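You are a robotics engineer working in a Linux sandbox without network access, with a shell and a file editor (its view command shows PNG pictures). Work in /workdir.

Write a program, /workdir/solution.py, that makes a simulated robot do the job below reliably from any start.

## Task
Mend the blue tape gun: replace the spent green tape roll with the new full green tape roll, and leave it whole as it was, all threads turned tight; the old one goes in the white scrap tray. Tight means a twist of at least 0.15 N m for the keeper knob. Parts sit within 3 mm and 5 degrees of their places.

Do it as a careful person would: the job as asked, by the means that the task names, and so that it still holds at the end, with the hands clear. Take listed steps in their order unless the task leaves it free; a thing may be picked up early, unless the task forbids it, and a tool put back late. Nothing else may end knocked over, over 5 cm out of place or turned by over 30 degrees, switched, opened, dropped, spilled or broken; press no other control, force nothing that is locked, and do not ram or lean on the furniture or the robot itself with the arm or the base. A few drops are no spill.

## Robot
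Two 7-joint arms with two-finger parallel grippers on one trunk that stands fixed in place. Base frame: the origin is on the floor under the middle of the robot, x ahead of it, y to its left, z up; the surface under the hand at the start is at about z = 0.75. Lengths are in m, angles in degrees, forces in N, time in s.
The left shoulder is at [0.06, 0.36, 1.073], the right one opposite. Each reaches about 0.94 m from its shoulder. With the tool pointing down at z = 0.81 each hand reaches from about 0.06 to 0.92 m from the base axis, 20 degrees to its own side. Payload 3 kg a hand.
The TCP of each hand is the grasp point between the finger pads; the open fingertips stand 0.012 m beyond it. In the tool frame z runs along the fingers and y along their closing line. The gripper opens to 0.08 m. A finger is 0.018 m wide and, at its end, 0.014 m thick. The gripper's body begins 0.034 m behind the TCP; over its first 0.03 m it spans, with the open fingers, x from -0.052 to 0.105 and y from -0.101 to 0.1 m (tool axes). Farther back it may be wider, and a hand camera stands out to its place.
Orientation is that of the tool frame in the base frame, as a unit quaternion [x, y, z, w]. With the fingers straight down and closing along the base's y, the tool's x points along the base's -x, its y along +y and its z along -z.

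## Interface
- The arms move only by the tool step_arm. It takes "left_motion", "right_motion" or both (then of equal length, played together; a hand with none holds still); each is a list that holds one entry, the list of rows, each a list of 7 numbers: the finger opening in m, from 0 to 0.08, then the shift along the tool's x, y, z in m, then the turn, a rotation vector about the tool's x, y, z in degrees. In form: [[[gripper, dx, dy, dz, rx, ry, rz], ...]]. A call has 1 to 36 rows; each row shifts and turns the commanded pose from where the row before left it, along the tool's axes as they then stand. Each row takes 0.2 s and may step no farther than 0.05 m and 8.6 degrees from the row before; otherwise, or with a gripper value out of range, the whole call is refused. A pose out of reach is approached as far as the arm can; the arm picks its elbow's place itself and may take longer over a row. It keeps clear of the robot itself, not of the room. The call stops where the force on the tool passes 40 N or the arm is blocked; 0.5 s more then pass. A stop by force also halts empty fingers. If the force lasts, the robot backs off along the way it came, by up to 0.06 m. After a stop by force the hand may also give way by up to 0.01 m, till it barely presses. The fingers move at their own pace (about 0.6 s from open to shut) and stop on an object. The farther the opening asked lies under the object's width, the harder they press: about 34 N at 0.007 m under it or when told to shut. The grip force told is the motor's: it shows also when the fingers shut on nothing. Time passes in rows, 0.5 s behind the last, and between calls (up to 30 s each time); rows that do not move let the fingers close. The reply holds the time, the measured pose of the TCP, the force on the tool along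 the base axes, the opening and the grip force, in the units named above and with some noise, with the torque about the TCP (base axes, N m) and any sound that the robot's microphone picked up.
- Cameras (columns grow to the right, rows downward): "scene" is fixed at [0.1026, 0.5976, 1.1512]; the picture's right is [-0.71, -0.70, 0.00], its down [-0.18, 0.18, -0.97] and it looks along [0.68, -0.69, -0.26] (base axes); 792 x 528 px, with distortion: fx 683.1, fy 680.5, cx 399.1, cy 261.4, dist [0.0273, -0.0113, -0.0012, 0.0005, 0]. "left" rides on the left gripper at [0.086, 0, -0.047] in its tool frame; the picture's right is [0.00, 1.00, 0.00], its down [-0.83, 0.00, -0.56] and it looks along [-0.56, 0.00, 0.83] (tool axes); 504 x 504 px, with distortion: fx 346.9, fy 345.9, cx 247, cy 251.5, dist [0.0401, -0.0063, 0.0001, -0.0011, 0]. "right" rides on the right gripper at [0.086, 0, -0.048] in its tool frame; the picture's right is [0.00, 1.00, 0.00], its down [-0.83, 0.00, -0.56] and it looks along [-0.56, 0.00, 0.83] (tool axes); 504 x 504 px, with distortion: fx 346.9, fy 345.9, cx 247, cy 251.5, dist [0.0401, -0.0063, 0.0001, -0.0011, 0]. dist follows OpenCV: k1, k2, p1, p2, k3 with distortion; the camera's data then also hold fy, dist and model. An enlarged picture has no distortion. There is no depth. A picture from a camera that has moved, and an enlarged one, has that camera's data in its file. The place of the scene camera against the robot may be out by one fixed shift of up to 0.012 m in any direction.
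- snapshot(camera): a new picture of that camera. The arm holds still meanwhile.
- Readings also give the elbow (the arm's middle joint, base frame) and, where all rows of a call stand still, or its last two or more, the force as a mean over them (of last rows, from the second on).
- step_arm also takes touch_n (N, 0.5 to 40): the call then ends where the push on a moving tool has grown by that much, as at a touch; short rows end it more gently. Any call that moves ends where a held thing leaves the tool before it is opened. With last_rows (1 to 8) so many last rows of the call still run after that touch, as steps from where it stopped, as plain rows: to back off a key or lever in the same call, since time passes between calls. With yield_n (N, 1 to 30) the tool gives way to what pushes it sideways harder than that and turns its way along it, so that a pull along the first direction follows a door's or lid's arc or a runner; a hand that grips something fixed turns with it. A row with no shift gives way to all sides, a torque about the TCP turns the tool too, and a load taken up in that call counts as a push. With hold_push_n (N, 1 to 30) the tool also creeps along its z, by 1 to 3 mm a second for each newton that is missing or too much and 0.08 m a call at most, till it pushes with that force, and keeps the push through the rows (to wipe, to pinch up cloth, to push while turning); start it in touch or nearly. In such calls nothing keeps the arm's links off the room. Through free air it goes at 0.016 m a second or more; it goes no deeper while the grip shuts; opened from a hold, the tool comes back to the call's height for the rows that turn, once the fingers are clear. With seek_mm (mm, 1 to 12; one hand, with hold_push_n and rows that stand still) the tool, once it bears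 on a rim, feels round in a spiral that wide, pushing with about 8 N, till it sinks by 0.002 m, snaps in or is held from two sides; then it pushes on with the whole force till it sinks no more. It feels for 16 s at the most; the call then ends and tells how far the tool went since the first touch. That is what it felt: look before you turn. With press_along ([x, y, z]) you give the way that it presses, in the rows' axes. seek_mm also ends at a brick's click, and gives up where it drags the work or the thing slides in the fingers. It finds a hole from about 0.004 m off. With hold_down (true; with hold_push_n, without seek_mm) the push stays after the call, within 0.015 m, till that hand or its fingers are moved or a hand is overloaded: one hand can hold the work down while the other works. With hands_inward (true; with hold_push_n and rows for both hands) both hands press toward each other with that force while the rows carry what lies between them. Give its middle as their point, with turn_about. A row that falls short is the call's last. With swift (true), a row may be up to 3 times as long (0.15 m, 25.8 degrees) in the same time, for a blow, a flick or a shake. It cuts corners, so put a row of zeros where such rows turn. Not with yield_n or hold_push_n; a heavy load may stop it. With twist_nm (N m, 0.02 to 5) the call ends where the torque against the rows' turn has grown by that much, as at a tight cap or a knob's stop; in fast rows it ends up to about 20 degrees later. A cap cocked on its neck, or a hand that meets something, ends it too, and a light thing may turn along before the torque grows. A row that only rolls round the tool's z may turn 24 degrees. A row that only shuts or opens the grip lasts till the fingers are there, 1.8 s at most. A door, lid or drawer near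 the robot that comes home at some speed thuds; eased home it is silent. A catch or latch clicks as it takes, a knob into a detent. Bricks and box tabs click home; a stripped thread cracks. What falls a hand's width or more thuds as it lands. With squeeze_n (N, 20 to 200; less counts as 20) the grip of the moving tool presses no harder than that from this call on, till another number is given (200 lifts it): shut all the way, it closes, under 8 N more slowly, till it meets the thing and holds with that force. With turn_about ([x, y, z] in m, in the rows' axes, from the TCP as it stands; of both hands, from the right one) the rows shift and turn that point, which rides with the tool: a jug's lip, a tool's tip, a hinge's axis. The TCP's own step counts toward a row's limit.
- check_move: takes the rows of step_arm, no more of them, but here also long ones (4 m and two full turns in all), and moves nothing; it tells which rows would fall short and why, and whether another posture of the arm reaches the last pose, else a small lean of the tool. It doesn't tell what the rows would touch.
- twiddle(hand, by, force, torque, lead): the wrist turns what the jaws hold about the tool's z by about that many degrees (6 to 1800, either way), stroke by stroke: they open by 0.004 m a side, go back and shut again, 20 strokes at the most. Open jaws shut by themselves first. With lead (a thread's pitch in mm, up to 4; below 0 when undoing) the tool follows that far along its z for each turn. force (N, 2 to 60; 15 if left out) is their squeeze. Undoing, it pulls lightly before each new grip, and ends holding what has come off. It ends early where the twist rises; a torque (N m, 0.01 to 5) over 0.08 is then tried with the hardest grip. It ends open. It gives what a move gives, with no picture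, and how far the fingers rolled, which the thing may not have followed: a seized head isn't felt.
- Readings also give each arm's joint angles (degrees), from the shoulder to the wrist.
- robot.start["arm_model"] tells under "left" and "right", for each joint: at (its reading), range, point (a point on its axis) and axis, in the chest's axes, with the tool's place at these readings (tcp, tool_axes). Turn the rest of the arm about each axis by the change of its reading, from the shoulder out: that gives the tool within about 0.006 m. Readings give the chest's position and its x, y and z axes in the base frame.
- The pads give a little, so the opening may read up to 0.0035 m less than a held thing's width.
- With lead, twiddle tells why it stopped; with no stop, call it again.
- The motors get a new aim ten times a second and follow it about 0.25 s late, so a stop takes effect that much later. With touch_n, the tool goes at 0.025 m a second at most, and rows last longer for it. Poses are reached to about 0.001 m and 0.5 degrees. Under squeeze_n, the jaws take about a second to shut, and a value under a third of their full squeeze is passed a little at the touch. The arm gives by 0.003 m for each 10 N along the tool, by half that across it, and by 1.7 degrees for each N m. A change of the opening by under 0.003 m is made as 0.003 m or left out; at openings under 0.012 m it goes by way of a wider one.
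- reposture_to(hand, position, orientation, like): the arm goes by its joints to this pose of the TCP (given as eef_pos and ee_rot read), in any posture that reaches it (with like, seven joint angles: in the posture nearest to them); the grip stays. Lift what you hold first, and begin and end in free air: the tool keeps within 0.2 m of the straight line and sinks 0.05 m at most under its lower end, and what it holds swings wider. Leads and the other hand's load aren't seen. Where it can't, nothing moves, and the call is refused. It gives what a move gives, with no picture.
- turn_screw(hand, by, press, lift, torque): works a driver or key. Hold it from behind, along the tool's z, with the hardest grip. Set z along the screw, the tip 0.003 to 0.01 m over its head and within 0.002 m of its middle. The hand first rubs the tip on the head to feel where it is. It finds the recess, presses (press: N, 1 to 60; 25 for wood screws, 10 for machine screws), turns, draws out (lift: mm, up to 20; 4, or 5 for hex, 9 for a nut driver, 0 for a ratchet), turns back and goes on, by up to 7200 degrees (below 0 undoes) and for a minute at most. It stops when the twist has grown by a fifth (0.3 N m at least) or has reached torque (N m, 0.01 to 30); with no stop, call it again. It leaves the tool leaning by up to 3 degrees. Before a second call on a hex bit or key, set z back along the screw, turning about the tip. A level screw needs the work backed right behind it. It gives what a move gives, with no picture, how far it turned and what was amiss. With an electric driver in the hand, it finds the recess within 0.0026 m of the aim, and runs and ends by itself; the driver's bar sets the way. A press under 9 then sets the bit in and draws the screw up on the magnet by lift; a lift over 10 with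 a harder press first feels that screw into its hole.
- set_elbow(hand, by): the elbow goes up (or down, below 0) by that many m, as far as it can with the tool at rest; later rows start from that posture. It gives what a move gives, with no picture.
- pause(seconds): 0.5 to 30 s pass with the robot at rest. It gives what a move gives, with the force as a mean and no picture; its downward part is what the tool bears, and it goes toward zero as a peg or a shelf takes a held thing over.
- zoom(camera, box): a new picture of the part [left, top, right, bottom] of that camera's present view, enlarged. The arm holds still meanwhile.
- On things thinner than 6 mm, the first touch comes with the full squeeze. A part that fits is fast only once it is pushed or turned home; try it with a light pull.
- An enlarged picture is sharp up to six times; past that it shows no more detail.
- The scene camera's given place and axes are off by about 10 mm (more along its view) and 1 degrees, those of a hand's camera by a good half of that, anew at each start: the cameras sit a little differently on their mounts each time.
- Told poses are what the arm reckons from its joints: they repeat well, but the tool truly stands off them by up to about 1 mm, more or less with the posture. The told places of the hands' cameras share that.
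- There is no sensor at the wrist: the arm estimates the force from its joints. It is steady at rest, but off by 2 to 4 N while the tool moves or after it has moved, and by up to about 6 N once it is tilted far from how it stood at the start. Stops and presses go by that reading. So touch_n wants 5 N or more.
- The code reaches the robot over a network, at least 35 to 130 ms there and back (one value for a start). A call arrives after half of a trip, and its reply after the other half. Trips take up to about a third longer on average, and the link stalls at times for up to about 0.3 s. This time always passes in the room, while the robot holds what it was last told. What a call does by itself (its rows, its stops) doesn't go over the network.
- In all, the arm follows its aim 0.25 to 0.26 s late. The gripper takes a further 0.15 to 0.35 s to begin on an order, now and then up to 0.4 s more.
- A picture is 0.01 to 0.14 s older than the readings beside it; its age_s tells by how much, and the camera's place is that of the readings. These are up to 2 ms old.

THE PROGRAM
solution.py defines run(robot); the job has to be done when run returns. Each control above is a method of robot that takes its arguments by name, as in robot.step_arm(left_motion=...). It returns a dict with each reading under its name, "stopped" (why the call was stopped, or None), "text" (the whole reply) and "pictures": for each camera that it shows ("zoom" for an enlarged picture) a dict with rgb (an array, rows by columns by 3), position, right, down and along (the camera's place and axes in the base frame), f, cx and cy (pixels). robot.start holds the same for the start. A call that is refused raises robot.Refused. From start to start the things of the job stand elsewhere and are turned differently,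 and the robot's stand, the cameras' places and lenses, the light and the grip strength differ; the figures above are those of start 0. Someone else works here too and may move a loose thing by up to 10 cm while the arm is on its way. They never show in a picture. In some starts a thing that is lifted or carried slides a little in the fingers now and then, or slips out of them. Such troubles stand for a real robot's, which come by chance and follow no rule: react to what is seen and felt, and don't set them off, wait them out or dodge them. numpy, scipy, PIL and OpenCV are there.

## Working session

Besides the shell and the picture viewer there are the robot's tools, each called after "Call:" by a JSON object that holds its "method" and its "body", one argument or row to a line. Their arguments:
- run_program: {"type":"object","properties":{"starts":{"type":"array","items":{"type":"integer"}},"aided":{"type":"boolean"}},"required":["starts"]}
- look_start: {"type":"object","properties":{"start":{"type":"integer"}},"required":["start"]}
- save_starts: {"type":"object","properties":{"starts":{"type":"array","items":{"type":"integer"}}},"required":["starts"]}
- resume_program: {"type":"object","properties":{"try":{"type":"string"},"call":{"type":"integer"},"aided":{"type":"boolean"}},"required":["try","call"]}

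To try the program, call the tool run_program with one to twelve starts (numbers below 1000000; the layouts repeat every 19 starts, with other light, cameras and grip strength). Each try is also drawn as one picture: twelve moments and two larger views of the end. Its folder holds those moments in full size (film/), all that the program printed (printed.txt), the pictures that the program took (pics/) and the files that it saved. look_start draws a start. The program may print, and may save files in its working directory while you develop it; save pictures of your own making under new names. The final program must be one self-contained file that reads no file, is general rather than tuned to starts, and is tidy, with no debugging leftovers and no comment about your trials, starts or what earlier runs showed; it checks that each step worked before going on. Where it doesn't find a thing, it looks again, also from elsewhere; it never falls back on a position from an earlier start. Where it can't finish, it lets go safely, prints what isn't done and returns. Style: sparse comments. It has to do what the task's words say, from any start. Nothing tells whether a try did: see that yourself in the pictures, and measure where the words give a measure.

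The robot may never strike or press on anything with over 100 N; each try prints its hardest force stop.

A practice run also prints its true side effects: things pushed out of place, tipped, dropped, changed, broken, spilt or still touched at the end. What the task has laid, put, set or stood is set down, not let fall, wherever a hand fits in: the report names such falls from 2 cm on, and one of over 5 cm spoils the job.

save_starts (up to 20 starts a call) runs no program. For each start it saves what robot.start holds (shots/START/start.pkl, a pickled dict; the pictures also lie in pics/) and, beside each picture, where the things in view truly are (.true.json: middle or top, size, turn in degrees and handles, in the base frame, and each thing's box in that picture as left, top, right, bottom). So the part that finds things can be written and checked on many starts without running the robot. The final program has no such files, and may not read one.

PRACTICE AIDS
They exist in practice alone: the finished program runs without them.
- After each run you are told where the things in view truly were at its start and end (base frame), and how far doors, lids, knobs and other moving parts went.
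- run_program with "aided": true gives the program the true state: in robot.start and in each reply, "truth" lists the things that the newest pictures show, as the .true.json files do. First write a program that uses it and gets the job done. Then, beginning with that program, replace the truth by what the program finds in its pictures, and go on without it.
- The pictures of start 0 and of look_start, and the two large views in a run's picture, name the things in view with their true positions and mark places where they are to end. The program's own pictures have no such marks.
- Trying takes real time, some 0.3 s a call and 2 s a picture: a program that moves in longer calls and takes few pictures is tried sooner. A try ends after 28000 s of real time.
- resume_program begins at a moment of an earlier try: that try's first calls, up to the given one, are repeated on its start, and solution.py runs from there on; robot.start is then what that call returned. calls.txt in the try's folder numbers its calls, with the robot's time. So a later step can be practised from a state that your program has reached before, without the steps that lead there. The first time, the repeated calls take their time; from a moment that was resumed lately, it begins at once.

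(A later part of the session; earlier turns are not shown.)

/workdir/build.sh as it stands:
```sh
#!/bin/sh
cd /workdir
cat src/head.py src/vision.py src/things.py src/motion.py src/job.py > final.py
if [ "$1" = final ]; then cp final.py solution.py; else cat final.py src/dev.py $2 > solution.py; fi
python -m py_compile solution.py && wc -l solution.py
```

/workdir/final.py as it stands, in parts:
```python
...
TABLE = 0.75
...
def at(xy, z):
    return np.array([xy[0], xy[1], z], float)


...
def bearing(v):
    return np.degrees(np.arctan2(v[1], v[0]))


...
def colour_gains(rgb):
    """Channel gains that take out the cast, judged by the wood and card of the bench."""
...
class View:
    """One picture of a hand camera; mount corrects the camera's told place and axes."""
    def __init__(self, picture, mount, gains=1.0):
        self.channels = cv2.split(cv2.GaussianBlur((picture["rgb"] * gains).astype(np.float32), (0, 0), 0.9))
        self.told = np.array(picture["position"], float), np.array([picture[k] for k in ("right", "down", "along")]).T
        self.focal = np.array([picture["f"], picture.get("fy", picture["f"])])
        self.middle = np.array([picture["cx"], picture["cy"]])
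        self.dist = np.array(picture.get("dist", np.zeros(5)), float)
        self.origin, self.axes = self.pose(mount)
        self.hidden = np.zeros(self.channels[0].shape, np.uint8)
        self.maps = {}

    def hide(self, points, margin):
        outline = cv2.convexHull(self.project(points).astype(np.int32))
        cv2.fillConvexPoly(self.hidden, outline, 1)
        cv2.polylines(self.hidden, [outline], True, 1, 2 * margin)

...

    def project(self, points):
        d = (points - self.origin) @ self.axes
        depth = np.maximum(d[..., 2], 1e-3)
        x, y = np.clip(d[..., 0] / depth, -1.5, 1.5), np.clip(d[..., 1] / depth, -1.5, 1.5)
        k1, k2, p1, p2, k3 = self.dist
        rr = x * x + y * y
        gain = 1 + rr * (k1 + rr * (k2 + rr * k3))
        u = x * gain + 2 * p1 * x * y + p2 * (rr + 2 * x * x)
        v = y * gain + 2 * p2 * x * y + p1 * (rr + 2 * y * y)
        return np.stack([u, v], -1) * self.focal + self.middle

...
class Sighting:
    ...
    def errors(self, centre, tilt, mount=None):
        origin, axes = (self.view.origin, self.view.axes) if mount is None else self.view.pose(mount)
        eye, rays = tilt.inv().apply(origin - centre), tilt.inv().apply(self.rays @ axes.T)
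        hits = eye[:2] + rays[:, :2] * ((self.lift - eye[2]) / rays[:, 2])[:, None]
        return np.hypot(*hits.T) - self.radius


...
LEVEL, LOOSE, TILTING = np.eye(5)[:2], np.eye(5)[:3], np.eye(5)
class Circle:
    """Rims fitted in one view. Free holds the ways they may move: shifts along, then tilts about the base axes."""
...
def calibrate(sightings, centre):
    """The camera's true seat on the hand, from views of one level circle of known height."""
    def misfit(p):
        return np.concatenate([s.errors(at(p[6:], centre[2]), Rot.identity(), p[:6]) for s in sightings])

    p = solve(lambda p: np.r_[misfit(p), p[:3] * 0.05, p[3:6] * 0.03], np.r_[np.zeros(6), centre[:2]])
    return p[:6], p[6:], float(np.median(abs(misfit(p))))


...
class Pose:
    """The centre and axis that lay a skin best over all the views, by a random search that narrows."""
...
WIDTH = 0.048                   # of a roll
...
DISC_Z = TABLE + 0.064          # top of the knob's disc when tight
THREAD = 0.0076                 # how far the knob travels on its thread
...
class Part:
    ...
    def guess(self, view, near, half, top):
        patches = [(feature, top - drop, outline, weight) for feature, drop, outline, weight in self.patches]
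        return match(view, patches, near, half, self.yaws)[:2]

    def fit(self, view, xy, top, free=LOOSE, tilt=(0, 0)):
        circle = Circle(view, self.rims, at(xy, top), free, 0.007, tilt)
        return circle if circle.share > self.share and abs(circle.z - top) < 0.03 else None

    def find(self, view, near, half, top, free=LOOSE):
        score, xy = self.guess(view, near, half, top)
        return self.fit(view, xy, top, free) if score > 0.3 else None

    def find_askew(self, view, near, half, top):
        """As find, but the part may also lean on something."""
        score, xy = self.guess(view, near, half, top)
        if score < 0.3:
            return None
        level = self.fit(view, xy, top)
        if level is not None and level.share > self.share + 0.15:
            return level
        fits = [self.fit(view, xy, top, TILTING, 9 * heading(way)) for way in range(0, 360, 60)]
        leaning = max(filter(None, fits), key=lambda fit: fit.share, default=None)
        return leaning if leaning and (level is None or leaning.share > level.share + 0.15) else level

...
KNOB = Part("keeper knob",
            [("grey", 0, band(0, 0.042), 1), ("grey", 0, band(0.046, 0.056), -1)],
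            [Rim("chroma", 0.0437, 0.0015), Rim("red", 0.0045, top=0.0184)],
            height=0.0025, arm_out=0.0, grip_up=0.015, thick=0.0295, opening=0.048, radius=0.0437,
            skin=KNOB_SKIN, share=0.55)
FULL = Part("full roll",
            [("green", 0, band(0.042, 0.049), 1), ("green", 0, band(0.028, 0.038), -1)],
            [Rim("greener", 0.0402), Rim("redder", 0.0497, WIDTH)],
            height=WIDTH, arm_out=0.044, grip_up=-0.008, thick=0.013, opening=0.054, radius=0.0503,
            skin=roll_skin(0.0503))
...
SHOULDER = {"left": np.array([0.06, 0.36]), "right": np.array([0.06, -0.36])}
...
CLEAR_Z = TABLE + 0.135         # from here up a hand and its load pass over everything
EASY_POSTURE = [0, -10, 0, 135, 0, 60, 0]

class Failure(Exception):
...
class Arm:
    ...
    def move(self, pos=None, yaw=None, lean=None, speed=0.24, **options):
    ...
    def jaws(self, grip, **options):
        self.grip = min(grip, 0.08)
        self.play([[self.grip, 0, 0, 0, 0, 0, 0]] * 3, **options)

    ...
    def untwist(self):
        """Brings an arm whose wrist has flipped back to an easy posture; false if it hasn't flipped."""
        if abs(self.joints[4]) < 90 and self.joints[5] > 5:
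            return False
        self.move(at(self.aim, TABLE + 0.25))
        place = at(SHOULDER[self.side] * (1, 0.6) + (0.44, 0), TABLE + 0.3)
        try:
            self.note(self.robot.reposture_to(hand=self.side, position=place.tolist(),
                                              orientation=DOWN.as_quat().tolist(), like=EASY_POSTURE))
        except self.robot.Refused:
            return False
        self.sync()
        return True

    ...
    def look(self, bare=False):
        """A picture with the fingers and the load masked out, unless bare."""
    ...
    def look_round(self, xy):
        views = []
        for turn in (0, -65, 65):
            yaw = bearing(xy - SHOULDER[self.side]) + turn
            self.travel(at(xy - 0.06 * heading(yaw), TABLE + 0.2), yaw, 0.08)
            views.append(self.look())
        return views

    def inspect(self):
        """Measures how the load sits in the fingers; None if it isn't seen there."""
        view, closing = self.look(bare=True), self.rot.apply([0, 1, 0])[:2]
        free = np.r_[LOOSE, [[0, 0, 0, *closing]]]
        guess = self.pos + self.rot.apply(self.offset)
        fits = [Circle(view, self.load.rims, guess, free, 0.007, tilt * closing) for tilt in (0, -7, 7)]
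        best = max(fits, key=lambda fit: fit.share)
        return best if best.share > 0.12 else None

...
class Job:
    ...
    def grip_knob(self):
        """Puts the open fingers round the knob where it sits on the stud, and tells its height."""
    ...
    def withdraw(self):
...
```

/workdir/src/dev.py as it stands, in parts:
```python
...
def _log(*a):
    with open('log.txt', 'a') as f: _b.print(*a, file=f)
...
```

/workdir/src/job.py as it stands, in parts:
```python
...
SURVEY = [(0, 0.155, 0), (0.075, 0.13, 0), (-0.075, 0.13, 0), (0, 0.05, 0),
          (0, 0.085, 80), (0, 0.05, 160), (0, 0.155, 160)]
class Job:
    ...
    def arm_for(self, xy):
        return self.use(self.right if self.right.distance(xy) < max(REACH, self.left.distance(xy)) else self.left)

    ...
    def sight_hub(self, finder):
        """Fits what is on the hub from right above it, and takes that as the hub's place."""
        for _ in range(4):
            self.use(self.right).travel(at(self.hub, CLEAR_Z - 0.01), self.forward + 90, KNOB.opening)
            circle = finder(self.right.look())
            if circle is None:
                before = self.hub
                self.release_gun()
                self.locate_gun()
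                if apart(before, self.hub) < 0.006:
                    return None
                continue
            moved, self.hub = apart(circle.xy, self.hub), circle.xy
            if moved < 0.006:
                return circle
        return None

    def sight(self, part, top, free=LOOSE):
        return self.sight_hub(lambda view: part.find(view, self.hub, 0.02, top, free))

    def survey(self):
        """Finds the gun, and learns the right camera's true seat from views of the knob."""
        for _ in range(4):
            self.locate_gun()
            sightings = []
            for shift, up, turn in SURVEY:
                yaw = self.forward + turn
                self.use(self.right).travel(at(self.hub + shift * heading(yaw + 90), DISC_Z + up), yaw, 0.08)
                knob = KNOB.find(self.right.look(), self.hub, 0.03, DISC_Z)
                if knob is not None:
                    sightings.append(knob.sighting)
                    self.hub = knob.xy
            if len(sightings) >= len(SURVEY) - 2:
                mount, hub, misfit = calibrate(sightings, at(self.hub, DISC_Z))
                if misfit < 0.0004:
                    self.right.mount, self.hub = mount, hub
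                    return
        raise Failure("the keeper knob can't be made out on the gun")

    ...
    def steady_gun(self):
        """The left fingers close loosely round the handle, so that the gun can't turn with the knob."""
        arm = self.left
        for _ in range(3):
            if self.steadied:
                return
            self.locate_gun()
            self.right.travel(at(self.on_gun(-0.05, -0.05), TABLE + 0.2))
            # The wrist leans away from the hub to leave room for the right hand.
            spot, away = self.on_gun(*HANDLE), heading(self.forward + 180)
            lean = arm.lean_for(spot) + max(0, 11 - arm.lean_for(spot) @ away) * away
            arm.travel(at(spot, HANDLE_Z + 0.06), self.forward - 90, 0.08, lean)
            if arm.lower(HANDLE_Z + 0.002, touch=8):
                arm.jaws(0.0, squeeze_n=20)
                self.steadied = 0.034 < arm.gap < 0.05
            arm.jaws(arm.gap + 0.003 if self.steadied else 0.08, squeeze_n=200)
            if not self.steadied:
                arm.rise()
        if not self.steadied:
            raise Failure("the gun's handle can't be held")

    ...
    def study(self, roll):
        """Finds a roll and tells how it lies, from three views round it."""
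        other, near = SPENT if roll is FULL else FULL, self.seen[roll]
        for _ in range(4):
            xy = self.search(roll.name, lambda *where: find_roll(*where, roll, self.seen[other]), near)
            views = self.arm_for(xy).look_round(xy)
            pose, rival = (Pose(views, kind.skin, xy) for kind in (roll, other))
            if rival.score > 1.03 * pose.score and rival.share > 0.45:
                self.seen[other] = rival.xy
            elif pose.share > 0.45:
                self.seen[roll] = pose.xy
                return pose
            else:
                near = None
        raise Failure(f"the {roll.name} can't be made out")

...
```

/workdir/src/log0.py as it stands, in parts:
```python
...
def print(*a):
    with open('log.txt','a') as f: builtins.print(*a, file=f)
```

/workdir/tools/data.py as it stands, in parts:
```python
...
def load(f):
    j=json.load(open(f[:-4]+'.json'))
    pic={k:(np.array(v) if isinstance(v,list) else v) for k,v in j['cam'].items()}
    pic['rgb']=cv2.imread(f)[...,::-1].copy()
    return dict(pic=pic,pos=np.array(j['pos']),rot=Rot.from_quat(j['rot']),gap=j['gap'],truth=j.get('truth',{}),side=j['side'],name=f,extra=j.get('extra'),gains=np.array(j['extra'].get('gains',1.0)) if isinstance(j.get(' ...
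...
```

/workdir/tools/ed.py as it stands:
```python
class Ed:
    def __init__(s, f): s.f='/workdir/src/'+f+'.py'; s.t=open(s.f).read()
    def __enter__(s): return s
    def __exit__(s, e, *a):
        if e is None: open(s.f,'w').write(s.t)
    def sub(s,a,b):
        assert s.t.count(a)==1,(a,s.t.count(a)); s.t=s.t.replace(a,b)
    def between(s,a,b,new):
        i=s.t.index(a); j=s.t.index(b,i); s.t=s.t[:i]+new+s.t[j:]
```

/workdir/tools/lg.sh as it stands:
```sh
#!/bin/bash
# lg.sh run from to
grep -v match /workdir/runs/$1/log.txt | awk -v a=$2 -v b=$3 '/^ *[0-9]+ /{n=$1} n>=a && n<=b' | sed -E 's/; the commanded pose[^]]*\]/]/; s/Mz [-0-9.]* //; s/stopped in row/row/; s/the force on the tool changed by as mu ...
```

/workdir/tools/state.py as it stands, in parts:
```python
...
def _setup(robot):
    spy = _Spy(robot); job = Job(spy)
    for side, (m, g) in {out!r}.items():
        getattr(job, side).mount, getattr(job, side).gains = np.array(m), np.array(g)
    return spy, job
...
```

View /workdir/view/m105.png

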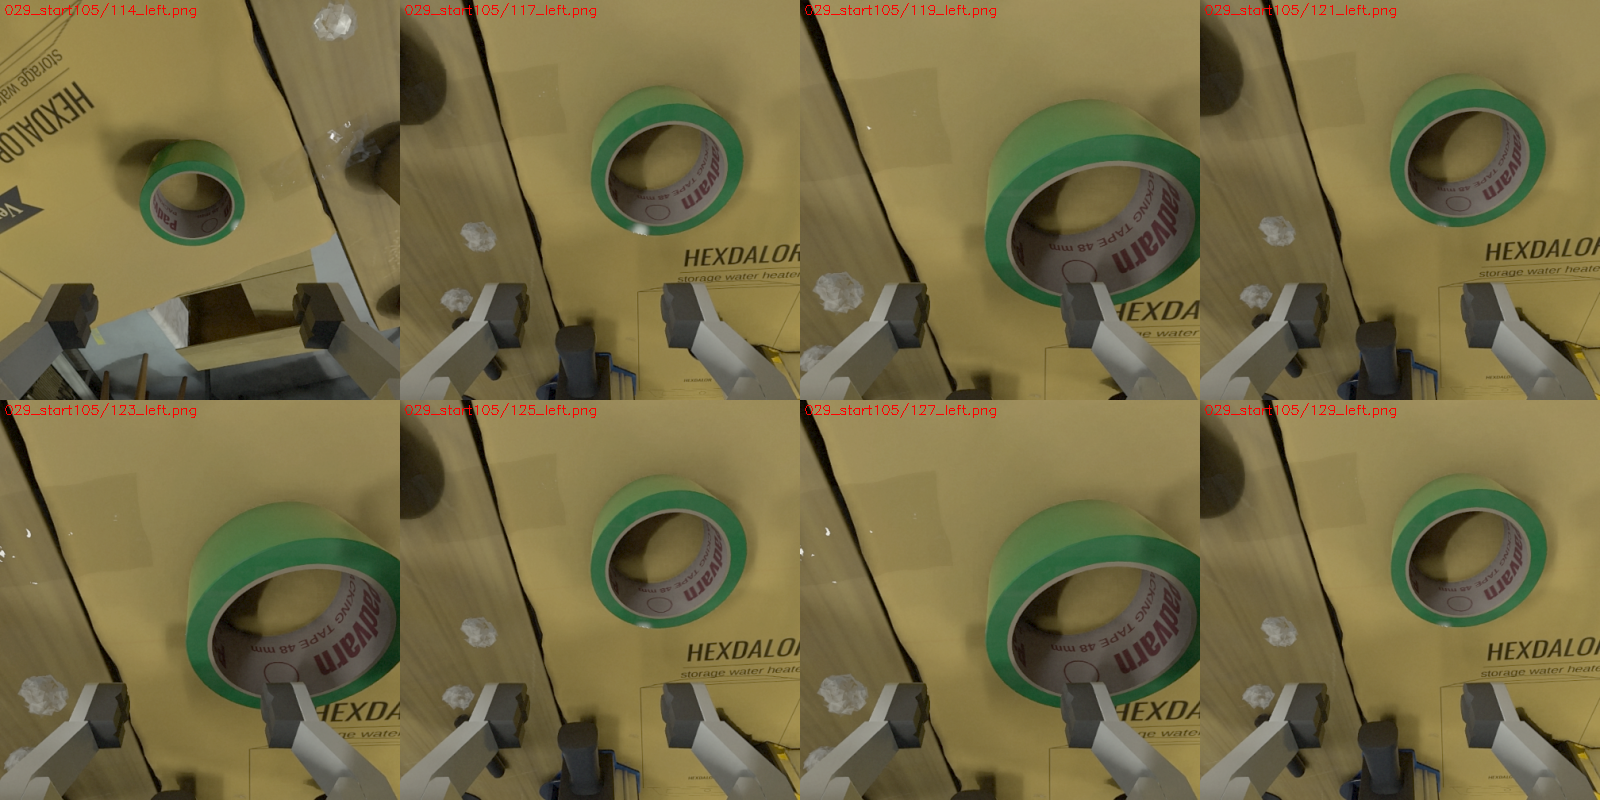

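Call:
{"method": "resume_program", "body": {
  "try": "029_start109",
  "call": 1,
  "aided": true
}}

```text
start 109: the program ran to its end; ended at 1023 s after 239 calls; force stops 0; side effects: none; picture: runs/030_start109/film.png
truly, at the start (base frame, m): blue tape gun middle [0.658, -0.141, 0.792], turned -90.0 degrees; full green tape roll middle [0.738, 0.228, 0.774], turned 136.0 degrees; keeper knob middle [0.619, -0.209, 0.822], turned -90.0 degrees; spent green tape roll middle [0.619, -0.209, 0.787], turned -90.0 degrees; white scrap tray top [0.568, -0.386, 0.754], turned -100.0 degrees; ball of used tape middle [0.528, 0.085, 0.762], turned 10.0 degrees; ball of used tape middle [0.582, 0.175, 0.762], turned -40.0 degrees; white scrap tray middle [0.568, -0.386, 0.767], turned -100.0 degrees; ball of used tape middle [0.502, 0.235, 0.762], turned -90.0 degrees; marker pen middle [0.515, -0.03, 0.759], turned -86.0 degrees; empty tape core middle [0.538, 0.34, 0.774], turned -50.0 degrees
truly, at the end (base frame, m): blue tape gun middle [0.651, -0.058, 0.792], turned -91.0 degrees; full green tape roll middle [0.612, -0.125, 0.787], turned 93.0 degrees; keeper knob middle [0.612, -0.124, 0.822], turned -177.0 degrees; spent green tape roll middle [0.575, -0.378, 0.778], turned -89.0 degrees; empty tape core middle [0.538, 0.34, 0.774], turned -50.0 degrees; ball of used tape middle [0.502, 0.235, 0.762], turned -90.0 degrees; white scrap tray middle [0.568, -0.386, 0.767], turned -100.0 degrees; half used brown tape roll middle [0.547, 0.595, 0.774], turned -90.0 degrees; ball of used tape middle [0.582, 0.175, 0.762], turned -40.0 degrees; ball of used tape middle [0.528, 0.085, 0.762], turned 10.0 degrees
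truly, parts that move: tape turns from 0 (shut) to 75 (open) degrees: 0 at the start, 0 to 0 on the way, 0 at the end; tape turns from 0 (shut) to 75 (open) degrees: 0 at the start, 0 to 0 on the way, 0 at the end; tape turns from 0 (shut) to 75 (open) degrees: 0 at the start, 0 to 0 on the way, 0 at the end; tape turns from 0 (shut) to 75 (open) degrees: 0 at the start, 0 to 0 on the way, 0 at the end; tape turns from 0 (shut) to 75 (open) degrees: 0 at the start, 0 to 0 on the way, 0 at the end; tape turns from 0 (shut) to 75 (open) degrees: 0 at the start, 0 to 0 on the way, 0 at the end; tape turns from 0 (shut) to 75 (open) degrees: 0 at the start, 0 to 0 on the way, 0 at the end; tape turns from 0 (shut) to 75 (open) degrees: 0 at the start, 0 to 0 on the way, 0 at the end
```

```bash
cd /workdir && tools/lg.sh 030_start109 26 76 235 | grep -vE "^ *[0-9]+ r step"; tools/lg.sh 030_start109 185 240 235 | grep -vE "^ *[0-9]+ r step"
```

```text
 26 l step t=44.2 [ 0.6618 -0.0293 0.7888] F [ 0.8 1.3 -0.6] gap 0.042 20.2 J25,49,8,90,7,36,-64 {'squeeze_n': 20} [steady_gun]
 27 l step t=45.5 [ 0.6618 -0.0293 0.7888] F [ 0.3 1.7 -0.7] gap 0.045 0.0 J25,49,8,90,7,36,-64 {'squeeze_n': 200} [steady_gun]
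 30 look right [unscrew/grip_knob/sight/sight_hub] B[.657 -.141 .792]0@-89 F[.738 .228 .774]0 K[.62 -.209 .822]0@-89 S[.62 -.209 .787]0 W[.568 -.386 .767]0
 circle chroma [ 0.6188 -0.2084 0.8143] share 0.89 slant 0.0
 33 r twid t=116.6 [ 0.6177 -0.2082 0.8335] F [0.6 0.5 0.4] gap 0.0456 0.1 J-149,-27,165,121,13,33,-185 {'by': -1800, 'force': 20, 'lead': -1.25} ['fingers rolled: -281.0', 'strokes: 5'] [unscrew]
 35 look right [unscrew/grip_knob/sight/sight_hub] B[.656 -.141 .792]0@-90 F[.738 .228 .774]0 K[.618 -.208 .823]0@-169 S[.618 -.208 .788]0 W[.568 -.386 .767]0
 circle chroma [ 0.6166 -0.2076 0.8153] share 0.89 slant 0.0
 38 r twid t=187.4 [ 0.6157 -0.2082 0.8318] F [0.6 0.5 0.8] gap 0.045 0.1 J-149,-28,164,121,15,34,-186 {'by': -1800, 'force': 20, 'lead': -1.25} ['fingers rolled: -281.0', 'strokes: 5'] [unscrew]
 40 look right [unscrew/grip_knob/sight/sight_hub] B[.655 -.141 .792]0@-90 F[.738 .228 .774]0 K[.616 -.208 .824]0@112 S[.617 -.208 .788]0 W[.568 -.386 .767]0
 circle chroma [ 0.6154 -0.2072 0.8162] share 0.88 slant 0.0
 43 r twid t=259.4 [ 0.6158 -0.207 0.8336] F [-0.3 0.5 0.9] gap 0.0452 0.0 J-149,-27,165,121,13,34,-184 {'by': -1800, 'force': 20, 'lead': -1.25} ['fingers rolled: -280.0', 'strokes: 5'] [unscrew]
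 45 look right [unscrew/grip_knob/sight/sight_hub] B[.655 -.14 .792]0@-90 F[.738 .228 .774]0 K[.617 -.207 .825]0@30 S[.617 -.207 .788]0 W[.568 -.386 .767]0
 circle chroma [ 0.6161 -0.2061 0.8168] share 0.88 slant 0.0
 48 r twid t=343.7 [ 0.6169 -0.2067 0.8349] F [-0.1 -0.1 0.3] gap 0.0456 0.1 J-144,-28,160,121,17,34,-188 {'by': -1800, 'force': 20, 'lead': -1.25} ['fingers rolled: -341.0', 'strokes: 6'] [unscrew]
 50 look right [unscrew/grip_knob/sight/sight_hub] B[.655 -.139 .792]0@-90 F[.738 .228 .774]0 K[.617 -.207 .826]0@12 S[.618 -.206 .788]0 W[.568 -.386 .767]0
 circle chroma [ 0.616 -0.2061 0.8182] share 0.88 slant 0.0
 53 r twid t=422.3 [ 0.6157 -0.2056 0.8368] F [-0.5 0.9 0.6] gap 0.045 0.0 J-149,-27,165,121,13,34,-184 {'by': -1800, 'force': 20, 'lead': -1.25} ['fingers rolled: -280.0', 'strokes: 5'] [unscrew]
 55 look right [unscrew/grip_knob/sight/sight_hub] B[.654 -.139 .792]0@-91 F[.738 .228 .774]0 K[.615 -.206 .827]0@-68 S[.616 -.206 .788]0 W[.568 -.386 .767]0
 circle chroma [ 0.6145 -0.2048 0.8192] share 0.87 slant 0.0
 58 r twid t=496.0 [ 0.6148 -0.2053 0.8377] F [-0.2 0.9 1.2] gap 0.0452 0.0 J-145,-27,161,121,16,34,-186 {'by': -1800, 'force': 20, 'lead': -1.25} ['fingers rolled: -281.0', 'strokes: 5'] [unscrew]
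 60 look right [unscrew/grip_knob/sight/sight_hub] B[.654 -.139 .792]0@-91 F[.738 .228 .774]0 K[.615 -.206 .828]0@-148 S[.616 -.206 .788]0 W[.568 -.386 .767]0
 circle chroma [ 0.6143 -0.2051 0.8201] share 0.88 slant 0.0
 63 r twid t=567.3 [ 0.6151 -0.2053 0.8376] F [-1. -0.2 0.7] gap 0.0456 0.1 J-149,-26,165,121,12,34,-184 {'by': -1800, 'force': 20, 'lead': -1.25} ['fingers rolled: -281.0', 'strokes: 5'] [unscrew]
 65 look right [unscrew/grip_knob/sight/sight_hub] B[.654 -.139 .792]0@-91 F[.738 .228 .774]0 K[.614 -.206 .829]0@132 S[.615 -.205 .788]0 W[.568 -.386 .767]0
 circle chroma [ 0.6136 -0.2046 0.8215] share 0.87 slant 0.0
 68 r twid t=603.1 [ 0.6131 -0.205 0.8429] F [ 0.3 -1. 0.5] gap 0.0288 19.3 J-137,-28,153,121,22,36,-191 {'by': -1800, 'force': 20, 'lead': -1.25} ['fingers rolled: -161.0', 'strokes: 3', 'stopped: it has come off its thread and is sti
190 look right [set_on_stud/sits_square] B[.657 -.054 .792]0@-89 F[.619 -.123 .787]0 K[.519 -.146 .878]0@-166 S[.575 -.378 .778]0 W[.568 -.386 .767]0
 circle chroma [ 0.5178 -0.1442 0.8701] share 0.73 slant 1.1
 circle chroma [ 0.5178 -0.1442 0.8701] share 0.73 slant 1.2
 circle chroma [ 0.5178 -0.1442 0.8701] share 0.75 slant 1.0
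 sits_square True [-0.0019 0.0007 0.0147]
198 look right [tighten/grip_knob/sight/sight_hub] B[.655 -.056 .792]0@-89 F[.617 -.125 .787]0 K[.618 -.124 .83]0@-166 S[.575 -.378 .778]0 W[.568 -.386 .767]0
 circle chroma [ 0.6171 -0.1229 0.8214] share 0.79 slant 0.0
201 r twid t=886.9 [ 0.6152 -0.1264 0.8326] F [-0.1 1. 1. ] gap 0.0448 0.1 J35,30,-12,115,10,36,115 {'by': 1800, 'force': 20, 'lead': 1.25, 'torque': 0.27} ['fingers rolled: 1090.0', 'strokes: 7'] [tighten]
203 look right [tighten/grip_knob/sight/sight_hub] B[.654 -.058 .792]0@-90 F[.615 -.126 .787]0 K[.615 -.126 .826]0@-175 S[.575 -.378 .778]0 W[.568 -.386 .767]0
 circle chroma [ 0.6148 -0.1251 0.8179] share 0.80 slant 0.0
206 r twid t=950.4 [ 0.6143 -0.1269 0.8319] F [-0.5 1. 1.4] gap 0.0454 0.2 J27,29,-4,116,2,34,58 {'by': 848, 'force': 20, 'lead': 1.25, 'torque': 0.27} ['fingers rolled: 848.0', 'strokes: 6'] [tighten]
208 look right [tighten/grip_knob/sight/sight_hub] B[.653 -.059 .792]0@-91 F[.614 -.127 .787]0 K[.614 -.126 .823]0@58 S[.575 -.378 .778]0 W[.568 -.386 .767]0
 circle chroma [ 0.6128 -0.1257 0.815 ] share 0.89 slant 0.0
233 look right [tighten/sight/sight_hub] B[.651 -.058 .792]0@-91 F[.612 -.125 .787]0 K[.612 -.124 .822]0@-177 S[.575 -.378 .778]0 W[.568 -.386 .767]0
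 circle chroma [ 0.611 -0.1232 0.8142] share 0.96 slant 0.0
236 l step t=1016.5 [0.661 0.0565 0.791 ] F [ 2. -2.3 -0.7] gap 0.0798 0.0 J12,44,14,102,0,31,-66 [release_gun]
237 l step t=1018.3 [0.6602 0.0565 0.8869] F [ 2.8 -0.1 -2.6] gap 0.0798 0.1 J10,33,16,103,1,40,-65 [release_gun]
238 l step t=1021.9 [0.4795 0.3805 1.0512] F [ 2.4 -0.9 -1.7] gap 0.0798 0.0 J-5,-21,2,144,1,56,-4 [release_gun]
239 l step t=1022.8 [0.4798 0.3803 1.0511] F [ 2. -0.6 -1. ] gap 0.0798 0.0 J-5,-21,2,144,1,57,-4 [withdraw]
```

```bash
cd /workdir && cat > tools/p.py <<'E'
import json, glob, sys
import numpy as np, cv2
for _f in ('head','vision','things'): exec(open(f'/workdir/src/{_f}.py').read())
np.set_printoptions(precision=4,suppress=True,linewidth=170)
DOWN=Rot.from_quat([0,1,0,0])
def pic(f):
    p=json.load(open(f[:-4]+'.json')); p['rgb']=cv2.imread(f)[...,::-1]; return p
def pview(f,gap,mount=np.zeros(6)):
    """view from a run's pics/ file; the hand's pose is taken from the camera's"""
    side=f[:-4].split('_')[-1]; p=pic(f)
    gains=colour_gains(pic(f.rsplit('/',1)[0]+f'/000_{side}.png')['rgb'])
    v=View(p,mount,gains)
    cam=np.array([[0,1,0],[-0.8275,0,-0.5614],[-0.5614,0,0.8275]]).T
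    rot=Rot.from_matrix(v.told[1]@cam.T); pos=v.told[0]-rot.apply([0.086,0,-0.0475])
    for s in (-1,1):
        v.hide(pos+rot.apply([(x,s*(gap/2+y),z) for x in (-0.011,0.011) for y,z in ((-0.001,0.013),(0.016,0.013),(-0.001,-0.036),(0.035,-0.036))]),5 if mount.any() else 20)
    return v,pos,rot,p
E
python - <<'E'
exec(open('/workdir/tools/p.py').read())
for n in (117,119,121,123):
    v,pos,rot,p=pview(f'runs/029_start105/pics/{n}_left.png',0.054)
    sc,xy=FULL.guess(v,np.array([0.799,0.297]),0.02,0.798)
    c=Circle(v,FULL.rims,at(xy,0.798),LOOSE,0.007)
    e=abs(c.sighting.errors(c.centre,c.tilt))<0.0006
    print(n,pos,'guess %.2f'%sc,xy,'fit',c.centre,'share %.2f'%c.share,[int((e&(c.sighting.radius==r.radius)).sum()) for r in FULL.rims], FULL.find_askew(v,np.array([0.799,0.297]),0.02,0.798) is not None)
E
```

```text
117 [0.7529 0.2995 0.8977] guess 0.43 [0.793 0.299] fit [0.7982 0.2895 0.784 ] share 0.98 [180, 172] True
119 [0.7528 0.2917 0.8287] guess 0.23 [0.801 0.299] fit [0.7974 0.2895 0.7841] share 0.70 [143, 108] False
121 [0.7525 0.2929 0.8983] guess 0.43 [0.793 0.299] fit [0.7978 0.2902 0.7839] share 0.98 [180, 173] True
123 [0.7529 0.2934 0.8288] guess 0.24 [0.801 0.299] fit [0.7977 0.2892 0.7845] share 0.70 [143, 108] False
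```

```bash
cd /workdir && python - <<'E'
exec(open('/workdir/tools/p.py').read())
vs=[pview(f'runs/029_start105/pics/{n}_left.png',0.08)[0] for n in (110,112,114)]
pose=Pose(vs,FULL.skin,np.array([0.799,0.297])); print('pose',pose.centre,pose.slant,pose.share)
cs=[FULL.find(v,pose.xy,0.02,0.798) for v in vs]
print([(c.centre,round(c.share,2)) if c else None for c in cs])
m,xy,mis=calibrate([c.sighting for c in cs],at(pose.xy,0.798)); print(m,xy,mis)
vs=[pview(f'runs/029_start105/pics/{n}_left.png',0.08,m)[0] for n in (110,112,114)]
pose=Pose(vs,FULL.skin,np.array([0.799,0.297])); print('pose',pose.centre,pose.slant,pose.share)
for n in (117,119):
    v,pos,rot,p=pview(f'runs/029_start105/pics/{n}_left.png',0.054,m)
    sc,xy=FULL.guess(v,np.array([0.799,0.297]),0.02,0.798)
    c=Circle(v,FULL.rims,at(xy,0.798),LOOSE,0.007)
    print(n,'guess %.2f'%sc,xy,'fit',c.centre,'share %.2f'%c.share)
E
python - <<'E'
exec(open('/workdir/tools/p.py').read())
import re
T={101:(.753,.175),102:(.762,.246),103:(.733,.27),104:(.857,.193),106:(.827,.178),107:(.848,.288),108:(.715,.317),109:(.738,.228),110:(.726,.179),111:(.774,.111),112:(.768,.278)}
for s,t in T.items():
    fs=sorted(glob.glob(f'/workdir/runs/029_start{s}/pics/*_left.png'))[1:]
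    fs=[f for f in fs]; t=np.array(t)
    # first run of three look_round pictures: those at the same height near TABLE+0.2
    lr=[f for f in fs if abs(pview(f,0.08)[1][2]-0.95)<0.01][:3]
    vs=[pview(f,0.08)[0] for f in lr]
    pose=Pose(vs,FULL.skin,t,0.1); pose=Pose(vs,FULL.skin,pose.xy)
    sc=[FULL.guess(v,pose.xy,0.02,0.798)[0] for v in vs]
    cs=[FULL.fit(v,FULL.guess(v,pose.xy,0.02,0.798)[1],0.798) for v in vs]
    if None in cs: print(s,'no fit',sc); continue
    m,xy,mis=calibrate([c.sighting for c in cs],at(pose.xy,0.798))
    nxt=fs[fs.index(lr[-1])+2]
    out=[]
    for mm in (np.zeros(6),m):
        v=pview(nxt,0.054,mm)[0]; g,q=FULL.guess(v,xy,0.02,0.798); c=Circle(v,FULL.rims,at(q,0.798),LOOSE,0.007)
        out.append(f'g{g:.2f} err {((c.centre-at(t,0.798))*1e3).round(1)}')
    print(s,'pose',((pose.centre-at(t,0.774))*1e3).round(0),'sl%.0f'%pose.slant,np.round(sc,2),[round(float(c.share),2) for c in cs],'m',(m[:3]*1e3).round(0),np.degrees(m[3:]).round(1),'mis %.2f'%(mis*1e3),out)
E
```

```text
pose [0.7983 0.2975 0.7709] 0.5932404223955171 0.837179787137237
[(array([0.8077, 0.297 , 0.7836]), np.float64(0.98)), (array([0.8026, 0.2901, 0.783 ]), np.float64(0.97)), (array([0.8014, 0.3047, 0.783 ]), np.float64(0.92))]
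[-0.0036  0.0006 -0.0166 -0.0041  0.0086 -0.0178] [0.7988 0.2971] 0.0002670153442346432
pose [0.7998 0.2974 0.7765] 3.749446200288849 0.9522968900959091
117 guess 0.97 [0.797 0.299] fit [0.7967 0.2986 0.7983] share 0.97
119 guess 0.77 [0.795 0.299] fit [0.7959 0.2988 0.7984] share 0.73
101 pose [-1. -2. -2.] sl1 [0.99 0.98 1.  ] [0.88, 0.87, 0.85] m [3. 1. 8.] [-0.5  0.2  0.2] mis 0.21 ['g0.58 err [-1.2  7.6  5.5]', 'g0.61 err [0.4 1.1 0.2]']
102 pose [1. 1. 6.] sl4 [1.   0.99 1.  ] [0.85, 0.83, 0.69] m [-4. -2.  1.] [ 0.1  0.2 -1.1] mis 0.29 ['g0.62 err [ 1.7 -1.2  2.6]', 'g0.67 err [-0.7  1.1  0.3]']
103 pose [-1.  2.  2.] sl3 [0.96 0.94 0.95] [0.95, 0.94, 0.89] m [-2.  1. 13.] [-0.2  0.1 -0.5] mis 0.20 ['g0.52 err [3.1 7.8 9.9]', 'g0.59 err [ 0.1  0.5 -0.2]']
104 pose [-1. -2.  2.] sl2 [0.92 0.94 0.92] [0.98, 0.98, 0.93] m [ 4.  1. 15.] [-0.2 -0.5  1.2] mis 0.09 ['g0.50 err [ 1.5  8.8 11.4]', 'g0.56 err [ 1.4 -1.4 -0. ]']
106 pose [1. 4. 6.] sl6 [0.95 0.9  0.96] [0.86, 0.96, 0.91] m [  8.  -6. -11.] [-0.3 -2.   2. ] mis 0.16 ['g0.05 err [ 8.6 20.2  0. ]', 'g0.04 err [12.6 14.2  0. ]']
107 pose [-0.  3. -0.] sl3 [0.99 0.95 0.96] [0.97, 0.97, 0.91] m [-3.  0. -4.] [ 0.2 -0.4  0.9] mis 0.13 ['g0.54 err [ 5.3 -2.5 -4. ]', 'g0.67 err [ 1.3 -0.4 -0.3]']
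108 pose [-1. -1.  9.] sl6 [1.   0.98 0.96] [0.96, 0.94, 0.92] m [ 4. -1.  2.] [ 0.8 -0.   0.1] mis 0.15 ['g0.60 err [-3.4  0.6  3.7]', 'g0.65 err [0.4 1.2 0.2]']
109 pose [ 1.  0. -0.] sl4 [0.93 0.92 0.91] [0.98, 0.97, 0.93] m [-4. -1. -8.] [-0.4  1.  -1.3] mis 0.10 ['g0.05 err [-8.4 13.9 -5.5]', 'g0.06 err [ -7.5  -1.2 -11.2]']
110 pose [-1. -1.  0.] sl1 [1.   0.99 0.99] [0.93, 0.95, 0.9] m [4. 2. 5.] [ 0.1  0.1 -1. ] mis 0.18 ['g0.59 err [-3.2  6.6  3.7]', 'g0.62 err [-0.2  1.7  0.3]']
111 pose [-1. -1.  2.] sl3 [1.   0.96 1.  ] [0.99, 0.96, 0.91] m [4. 1. 3.] [ 0.  -0.1 -0.3] mis 0.16 ['g0.62 err [-2.8  3.7  1.3]', 'g0.64 err [-0.1  0.5 -0.4]']
112 pose [-2.  2.  0.] sl3 [1.   0.97 1.  ] [0.97, 0.97, 0.93] m [-3.  2.  8.] [-0.2  0.1 -0.5] mis 0.13 ['g0.59 err [3.  5.6 5.4]', 'g0.64 err [0.2 0.3 0.1]']
```

```bash
cd /workdir && python - <<'E'
import sys; sys.path.insert(0,'tools')
from ed import Ed
with Ed('things') as e:
    e.sub("""        if score < 0.3:
            return None
        level =""","""        if score < 0.15:
            return None
        level =""")
with Ed('motion') as e:
    e.sub("EASY_POSTURE = [0, -10, 0, 135, 0, 60, 0]","EASY_POSTURE = [0, 12, 0, 105, 0, 65, 0]")
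    e.sub('''        """Brings an arm whose wrist has flipped back to an easy posture; false if it hasn't flipped."""
        if abs(self.joints[4]) < 90 and self.joints[5] > 5:
''','''        """Brings an arm whose shoulder or wrist has flipped back to an easy posture; false if neither has."""
        if max(abs(self.joints[0]), abs(self.joints[4])) < 90 and self.joints[5] > 5:
''')
    e.sub("place = at(SHOULDER[self.side] * (1, 0.6) + (0.44, 0), TABLE + 0.3)","place = at(SHOULDER[self.side] + (0.6, 0), TABLE + 0.3)")
    e.sub('''    def inspect(self):''','''    def learn_mount(self, circles, z):
        """Calibrates the camera on views of one level circle at that height; false if they don't agree."""
        mount, misfit = calibrate([circle.sighting for circle in circles], at(circles[-1].xy, z))
        if misfit < 0.0004:
            self.mount = mount
        return misfit < 0.0004

    def inspect(self):''')
with Ed('vision') as e:
    e.sub("return p[:6], p[6:], float(np.median(abs(misfit(p))))","return p[:6], float(np.median(abs(misfit(p))))")
    e.sub("""        self.origin, self.axes = self.pose(mount)
        self.hidden""","""        self.seat(mount)
        self.hidden""")
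    e.sub("""    def project(self, points):""","""    def seat(self, mount):
        self.origin, self.axes = self.pose(mount)

    def project(self, points):""")
with Ed('job') as e:
    e.sub("            sightings = []\n","            circles = []\n")
    e.between("                    sightings.append(knob.sighting)","        raise Failure(\"the keeper knob can't be made out","""                    circles.append(knob)
                    self.hub = knob.xy
            if len(circles) >= len(SURVEY) - 2 and self.right.learn_mount(circles, DISC_Z):
                return
""")
    e.sub("""        for _ in range(3):
            knob = self.sight(KNOB, DISC_Z + THREAD / 2)
            if knob is None:
                return None
            self.steady_gun()
""","""        for _ in range(4):
            knob = self.sight(KNOB, DISC_Z + THREAD / 2)
            if knob is None:
                return None
            self.steady_gun()
            self.right.untwist()
""")
    e.sub("""            views = self.arm_for(xy).look_round(xy)
""","""            arm = self.arm_for(xy)
            views = arm.look_round(xy)
            if not arm.mount.any():
                circles = [roll.find(view, xy, 0.03, TABLE + WIDTH) for view in views]
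                if all(circle and circle.share > 0.6 for circle in circles) and arm.learn_mount(circles, TABLE + WIDTH):
                    for view in views:
                        view.seat(arm.mount)
""")
E
grep -n "calibrate" tools/*.py src/dev.py | head; sed -n '/def survey/,/made out/p' src/job.py; ./build.sh
```

```text
tools/final_v1.py:231:def calibrate(sightings, centre):
tools/final_v1.py:735:                mount, hub, misfit = calibrate(sightings, at(self.hub, DISC_Z))
tools/t1.py:15:    m,xy,res=calibrate([c.sighting for c in cs],at(cs[0].centre,0.815))
tools/t2.py:9:# radial profiles in calibrated frame
tools/v.py:36:    m,xy,res=calibrate([c.sighting for c in cs],at(cs[0].centre,0.814))
src/dev.py:47:calibrate = _wrap(calibrate, lambda o, a: f'calibrate {o}')
    def survey(self):
        """Finds the gun, and learns the right camera's true seat from views of the knob."""
        for _ in range(4):
            self.locate_gun()
            circles = []
            for shift, up, turn in SURVEY:
                yaw = self.forward + turn
                self.use(self.right).travel(at(self.hub + shift * heading(yaw + 90), DISC_Z + up), yaw, 0.08)
                knob = KNOB.find(self.right.look(), self.hub, 0.03, DISC_Z)
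                if knob is not None:
                    circles.append(knob)
                    self.hub = knob.xy
            if len(circles) >= len(SURVEY) - 2 and self.right.learn_mount(circles, DISC_Z):
                return
        raise Failure("the keeper knob can't be made out on the gun")
1223 solution.py
```

```bash
cd /workdir && cat tools/state.py; tail -3 runs/030_start109/calls.txt; cat exp/k.py | head -30
```

```text
import sys, json, glob
run=sys.argv[1]; out={}
for f in sorted(glob.glob(f'/workdir/runs/{run}/d*.json')):
    j=json.load(open(f)); out[j['side']]=(j['extra']['mount'],j['extra']['gains'])
print(f'''
def _setup(robot):
    spy = _Spy(robot); job = Job(spy)
    for side, (m, g) in {out!r}.items():
        getattr(job, side).mount, getattr(job, side).gains = np.array(m), np.array(g)
    return spy, job
''')
238 1018.3 s step_arm
239 1021.9 s step_arm
240 1022.8 s step_arm

def _setup(robot):
    spy = _Spy(robot); job = Job(spy)
    for side, (m, g) in {'right': ([0.006004129876958284, 0.0024056699770729274, 0.004121433988630377, -0.005582193737418825, -0.0036128082775495054, 0.006224623747215795], [1.0058333333333334, 1.0, 0.9692307692307695]), 'left': ([0.0, 0.0, 0.0, 0.0, 0.0, 0.0], [0.9736363636363635, 1.0, 0.9992156862745099])}.items():
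        getattr(job, side).mount, getattr(job, side).gains = np.array(m), np.array(g)
    return spy, job

FORWARD = 1; DROPS = (0.08, 0.015, 0.03, 0.07, 0.09, 0.06, 0.045)
def _dropk(job, arm, xy, way):
    job.carry(arm, xy - 0.03 * heading(way), job.forward + 90)
    step = arm.rot.inv().apply(at(0.02 * heading(way), 0))
    arm.play([[0.045, *(step * (i < 3)), 0, 0, 0] for i in range(4)]); arm.sync()
    job.let_go(arm); arm.robot.pause(seconds=1.0)
def run(robot):
    spy, job = _setup(robot); R = job.right
    R.load, R.offset, R.grip = KNOB, np.array([0, 0, KNOB.grip_up]), 0.0
    job.hub, job.forward, job.steadied = R.pos[:2].copy(), FORWARD, True
    job.knob_spot = job.on_gun(-0.21, -0.04)
    way = bearing(job.on_gun(-0.21, -0.04) - job.hub)
    for s in DROPS:
        _log('=== DROP', s)
        _dropk(job, R, job.hub + s * heading(way), way)
        try: job.pick_knob()
        except Failure as f: _log('FAILED', f); return
```

```bash
cd /workdir && python tools/state.py 030_start109 > exp/t.py && cat >> exp/t.py <<'E'
def run(robot):
    spy, job = _setup(robot); R = job.right
    job.steady_gun(); job.grip_knob()
    R.jaws(0.0, squeeze_n=200)
    for i in range(22):
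        R.move(yaw=R.yaw + 1.5)
        r = spy.pause(seconds=0.5)
        _log('   TWIST', i, 'yaw %.1f' % bearing(-R.rot.apply([1, 0, 0])), r['right_wrist_torque'])
        if i % 3 == 0: R.look()
    R.jaws(0.048); job.withdraw()
E
./build.sh dev exp/t.py
```

```text
1240 solution.py
```

Call:
{"method": "resume_program", "body": {
  "try": "030_start109",
  "call": 240,
  "aided": true
}}

```text
start 109: the program ran to its end; ended at 1109 s after 73 calls; force stops 0; side effects: none; picture: runs/031_start109/film.png
truly, at the start (base frame, m): blue tape gun middle [0.658, -0.141, 0.792], turned -90.0 degrees; full green tape roll middle [0.738, 0.228, 0.774], turned 136.0 degrees; keeper knob middle [0.619, -0.209, 0.822], turned -90.0 degrees; spent green tape roll middle [0.619, -0.209, 0.787], turned -90.0 degrees; white scrap tray top [0.568, -0.386, 0.754], turned -100.0 degrees; ball of used tape middle [0.528, 0.085, 0.762], turned 10.0 degrees; ball of used tape middle [0.582, 0.175, 0.762], turned -40.0 degrees; white scrap tray middle [0.568, -0.386, 0.767], turned -100.0 degrees; ball of used tape middle [0.502, 0.235, 0.762], turned -90.0 degrees; marker pen middle [0.515, -0.03, 0.759], turned -86.0 degrees; empty tape core middle [0.538, 0.34, 0.774], turned -50.0 degrees
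truly, at the end (base frame, m): blue tape gun middle [0.649, -0.058, 0.792], turned -91.0 degrees; full green tape roll middle [0.61, -0.125, 0.787], turned 93.0 degrees; keeper knob middle [0.61, -0.124, 0.822], turned -145.0 degrees; spent green tape roll middle [0.575, -0.378, 0.778], turned -89.0 degrees; empty tape core middle [0.538, 0.34, 0.774], turned -50.0 degrees; ball of used tape middle [0.502, 0.235, 0.762], turned -90.0 degrees; white scrap tray middle [0.568, -0.386, 0.767], turned -100.0 degrees; half used brown tape roll middle [0.547, 0.595, 0.774], turned -90.0 degrees; ball of used tape middle [0.582, 0.175, 0.762], turned -40.0 degrees; ball of used tape middle [0.528, 0.085, 0.762], turned 10.0 degrees
truly, parts that move: tape turns from 0 (shut) to 75 (open) degrees: 0 at the start, 0 to 0 on the way, 0 at the end; tape turns from 0 (shut) to 75 (open) degrees: 0 at the start, 0 to 0 on the way, 0 at the end; tape turns from 0 (shut) to 75 (open) degrees: 0 at the start, 0 to 0 on the way, 0 at the end; tape turns from 0 (shut) to 75 (open) degrees: 0 at the start, 0 to 0 on the way, 0 at the end; tape turns from 0 (shut) to 75 (open) degrees: 0 at the start, 0 to 0 on the way, 0 at the end; tape turns from 0 (shut) to 75 (open) degrees: 0 at the start, 0 to 0 on the way, 0 at the end; tape gun brake nut turns from 0 (shut) to 180 (open) degrees: 0 at the start, 0 to 0 on the way, 0 at the end; tape turns from 0 (shut) to 75 (open) degrees: 0 at the start, 0 to 0 on the way, 0 at the end
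```

```bash
cd /workdir && r=$(ls -d runs/*_start109 | tail -1); echo $r; grep -E "TWIST|look right|squeeze" $r/log.txt | sed -E 's/ +/ /g' | cut -c1-170
```

```text
runs/031_start109
 2 look right [steady_gun/locate_gun/search] B[.651 -.058 .792]0@-91 F[.612 -.125 .787]0 K[.612 -.124 .822]0@-177 S[.575 -.378 .778]0 W[.568 -.386 .767]0
 7 l step t=1039.5 [0.6597 0.0552 0.7882] F [ 2.4 -2.4 -0.2] Mz 0.37 gap 0.0426 20.9 J12,44,15,101,-1,32,-68 {'squeeze_n': 20} [steady_gun]
 8 l step t=1040.7 [0.6597 0.0552 0.7882] F [ 2.1 -1.9 -0.1] Mz 0.26 gap 0.0456 0.0 J12,44,15,101,-1,32,-68 {'squeeze_n': 200} [steady_gun]
 11 look right [grip_knob/sight/sight_hub] B[.651 -.058 .792]0@-91 F[.612 -.125 .787]0 K[.612 -.124 .822]0@-177 S[.575 -.378 .778]0 W[.568 -.386 .767]0
 14 r step t=1049.7 [ 0.6096 -0.1242 0.8284] F [0.2 0.8 1.5] Mz 0.08 gap 0.0292 39.4 J-10,35,34,115,-31,39,-46 {'squeeze_n': 200} []
 TWIST 0 yaw 90.1 [-0.05, -0.2, -0.31]
 17 look right [] B[.65 -.058 .792]0@-91 F[.61 -.125 .787]0 K[.61 -.124 .822]0@-177 S[.575 -.378 .778]0 W[.568 -.386 .767]0
 TWIST 1 yaw 91.3 [0.04, -0.19, -0.21]
 TWIST 2 yaw 93.2 [0.1, -0.12, -0.11]
 TWIST 3 yaw 94.8 [0.03, -0.33, 0.16]
 24 look right [] B[.649 -.058 .792]0@-91 F[.61 -.125 .788]0 K[.61 -.124 .822]0@-172 S[.575 -.378 .778]0 W[.568 -.386 .767]0
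 TWIST 4 yaw 96.5 [0.1, -0.15, 0.16]
 TWIST 5 yaw 97.9 [-0.07, -0.43, 0.1]
 TWIST 6 yaw 99.2 [0.14, -0.16, 0.05]
 31 look right [] B[.649 -.058 .792]0@-91 F[.61 -.125 .787]0 K[.61 -.124 .822]0@-168 S[.575 -.378 .778]0 W[.568 -.386 .767]0
 TWIST 7 yaw 101.0 [0.11, -0.15, 0.04]
 TWIST 8 yaw 102.3 [0.09, -0.18, 0.05]
 TWIST 9 yaw 104.0 [-0.23, -0.09, 0.03]
 38 look right [] B[.649 -.058 .792]0@-91 F[.61 -.125 .787]0 K[.609 -.125 .822]0@-163 S[.575 -.378 .778]0 W[.568 -.386 .767]0
 TWIST 10 yaw 105.5 [-0.15, -0.02, -0.03]
 TWIST 11 yaw 106.9 [0.22, -0.18, 0.0]
 TWIST 12 yaw 108.4 [-0.04, -0.01, 0.03]
 45 look right [] B[.649 -.058 .792]0@-91 F[.61 -.125 .787]0 K[.61 -.124 .822]0@-159 S[.575 -.378 .778]0 W[.568 -.386 .767]0
 TWIST 13 yaw 109.8 [-0.02, -0.14, 0.04]
 TWIST 14 yaw 111.6 [0.0, -0.08, 0.12]
 TWIST 15 yaw 113.0 [0.04, -0.32, 0.07]
 52 look right [] B[.649 -.058 .792]0@-91 F[.61 -.125 .787]0 K[.609 -.125 .822]0@-154 S[.575 -.378 .778]0 W[.568 -.386 .767]0
 TWIST 16 yaw 114.4 [0.1, -0.14, 0.03]
 TWIST 17 yaw 115.9 [-0.05, 0.09, 0.02]
 TWIST 18 yaw 117.2 [0.1, -0.12, -0.02]
 59 look right [] B[.649 -.058 .792]0@-91 F[.61 -.125 .787]0 K[.609 -.124 .822]0@-150 S[.575 -.378 .778]0 W[.568 -.386 .767]0
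 TWIST 19 yaw 118.7 [-0.07, 0.02, -0.07]
 TWIST 20 yaw 120.7 [-0.11, -0.32, 0.0]
 TWIST 21 yaw 122.1 [-0.08, -0.23, 0.1]
 66 look right [] B[.649 -.058 .792]0@-91 F[.61 -.125 .788]0 K[.61 -.124 .822]0@-145 S[.575 -.378 .778]0 W[.568 -.386 .767]0
```

```bash
cd /workdir && ./build.sh
```

```text
1223 solution.py
```

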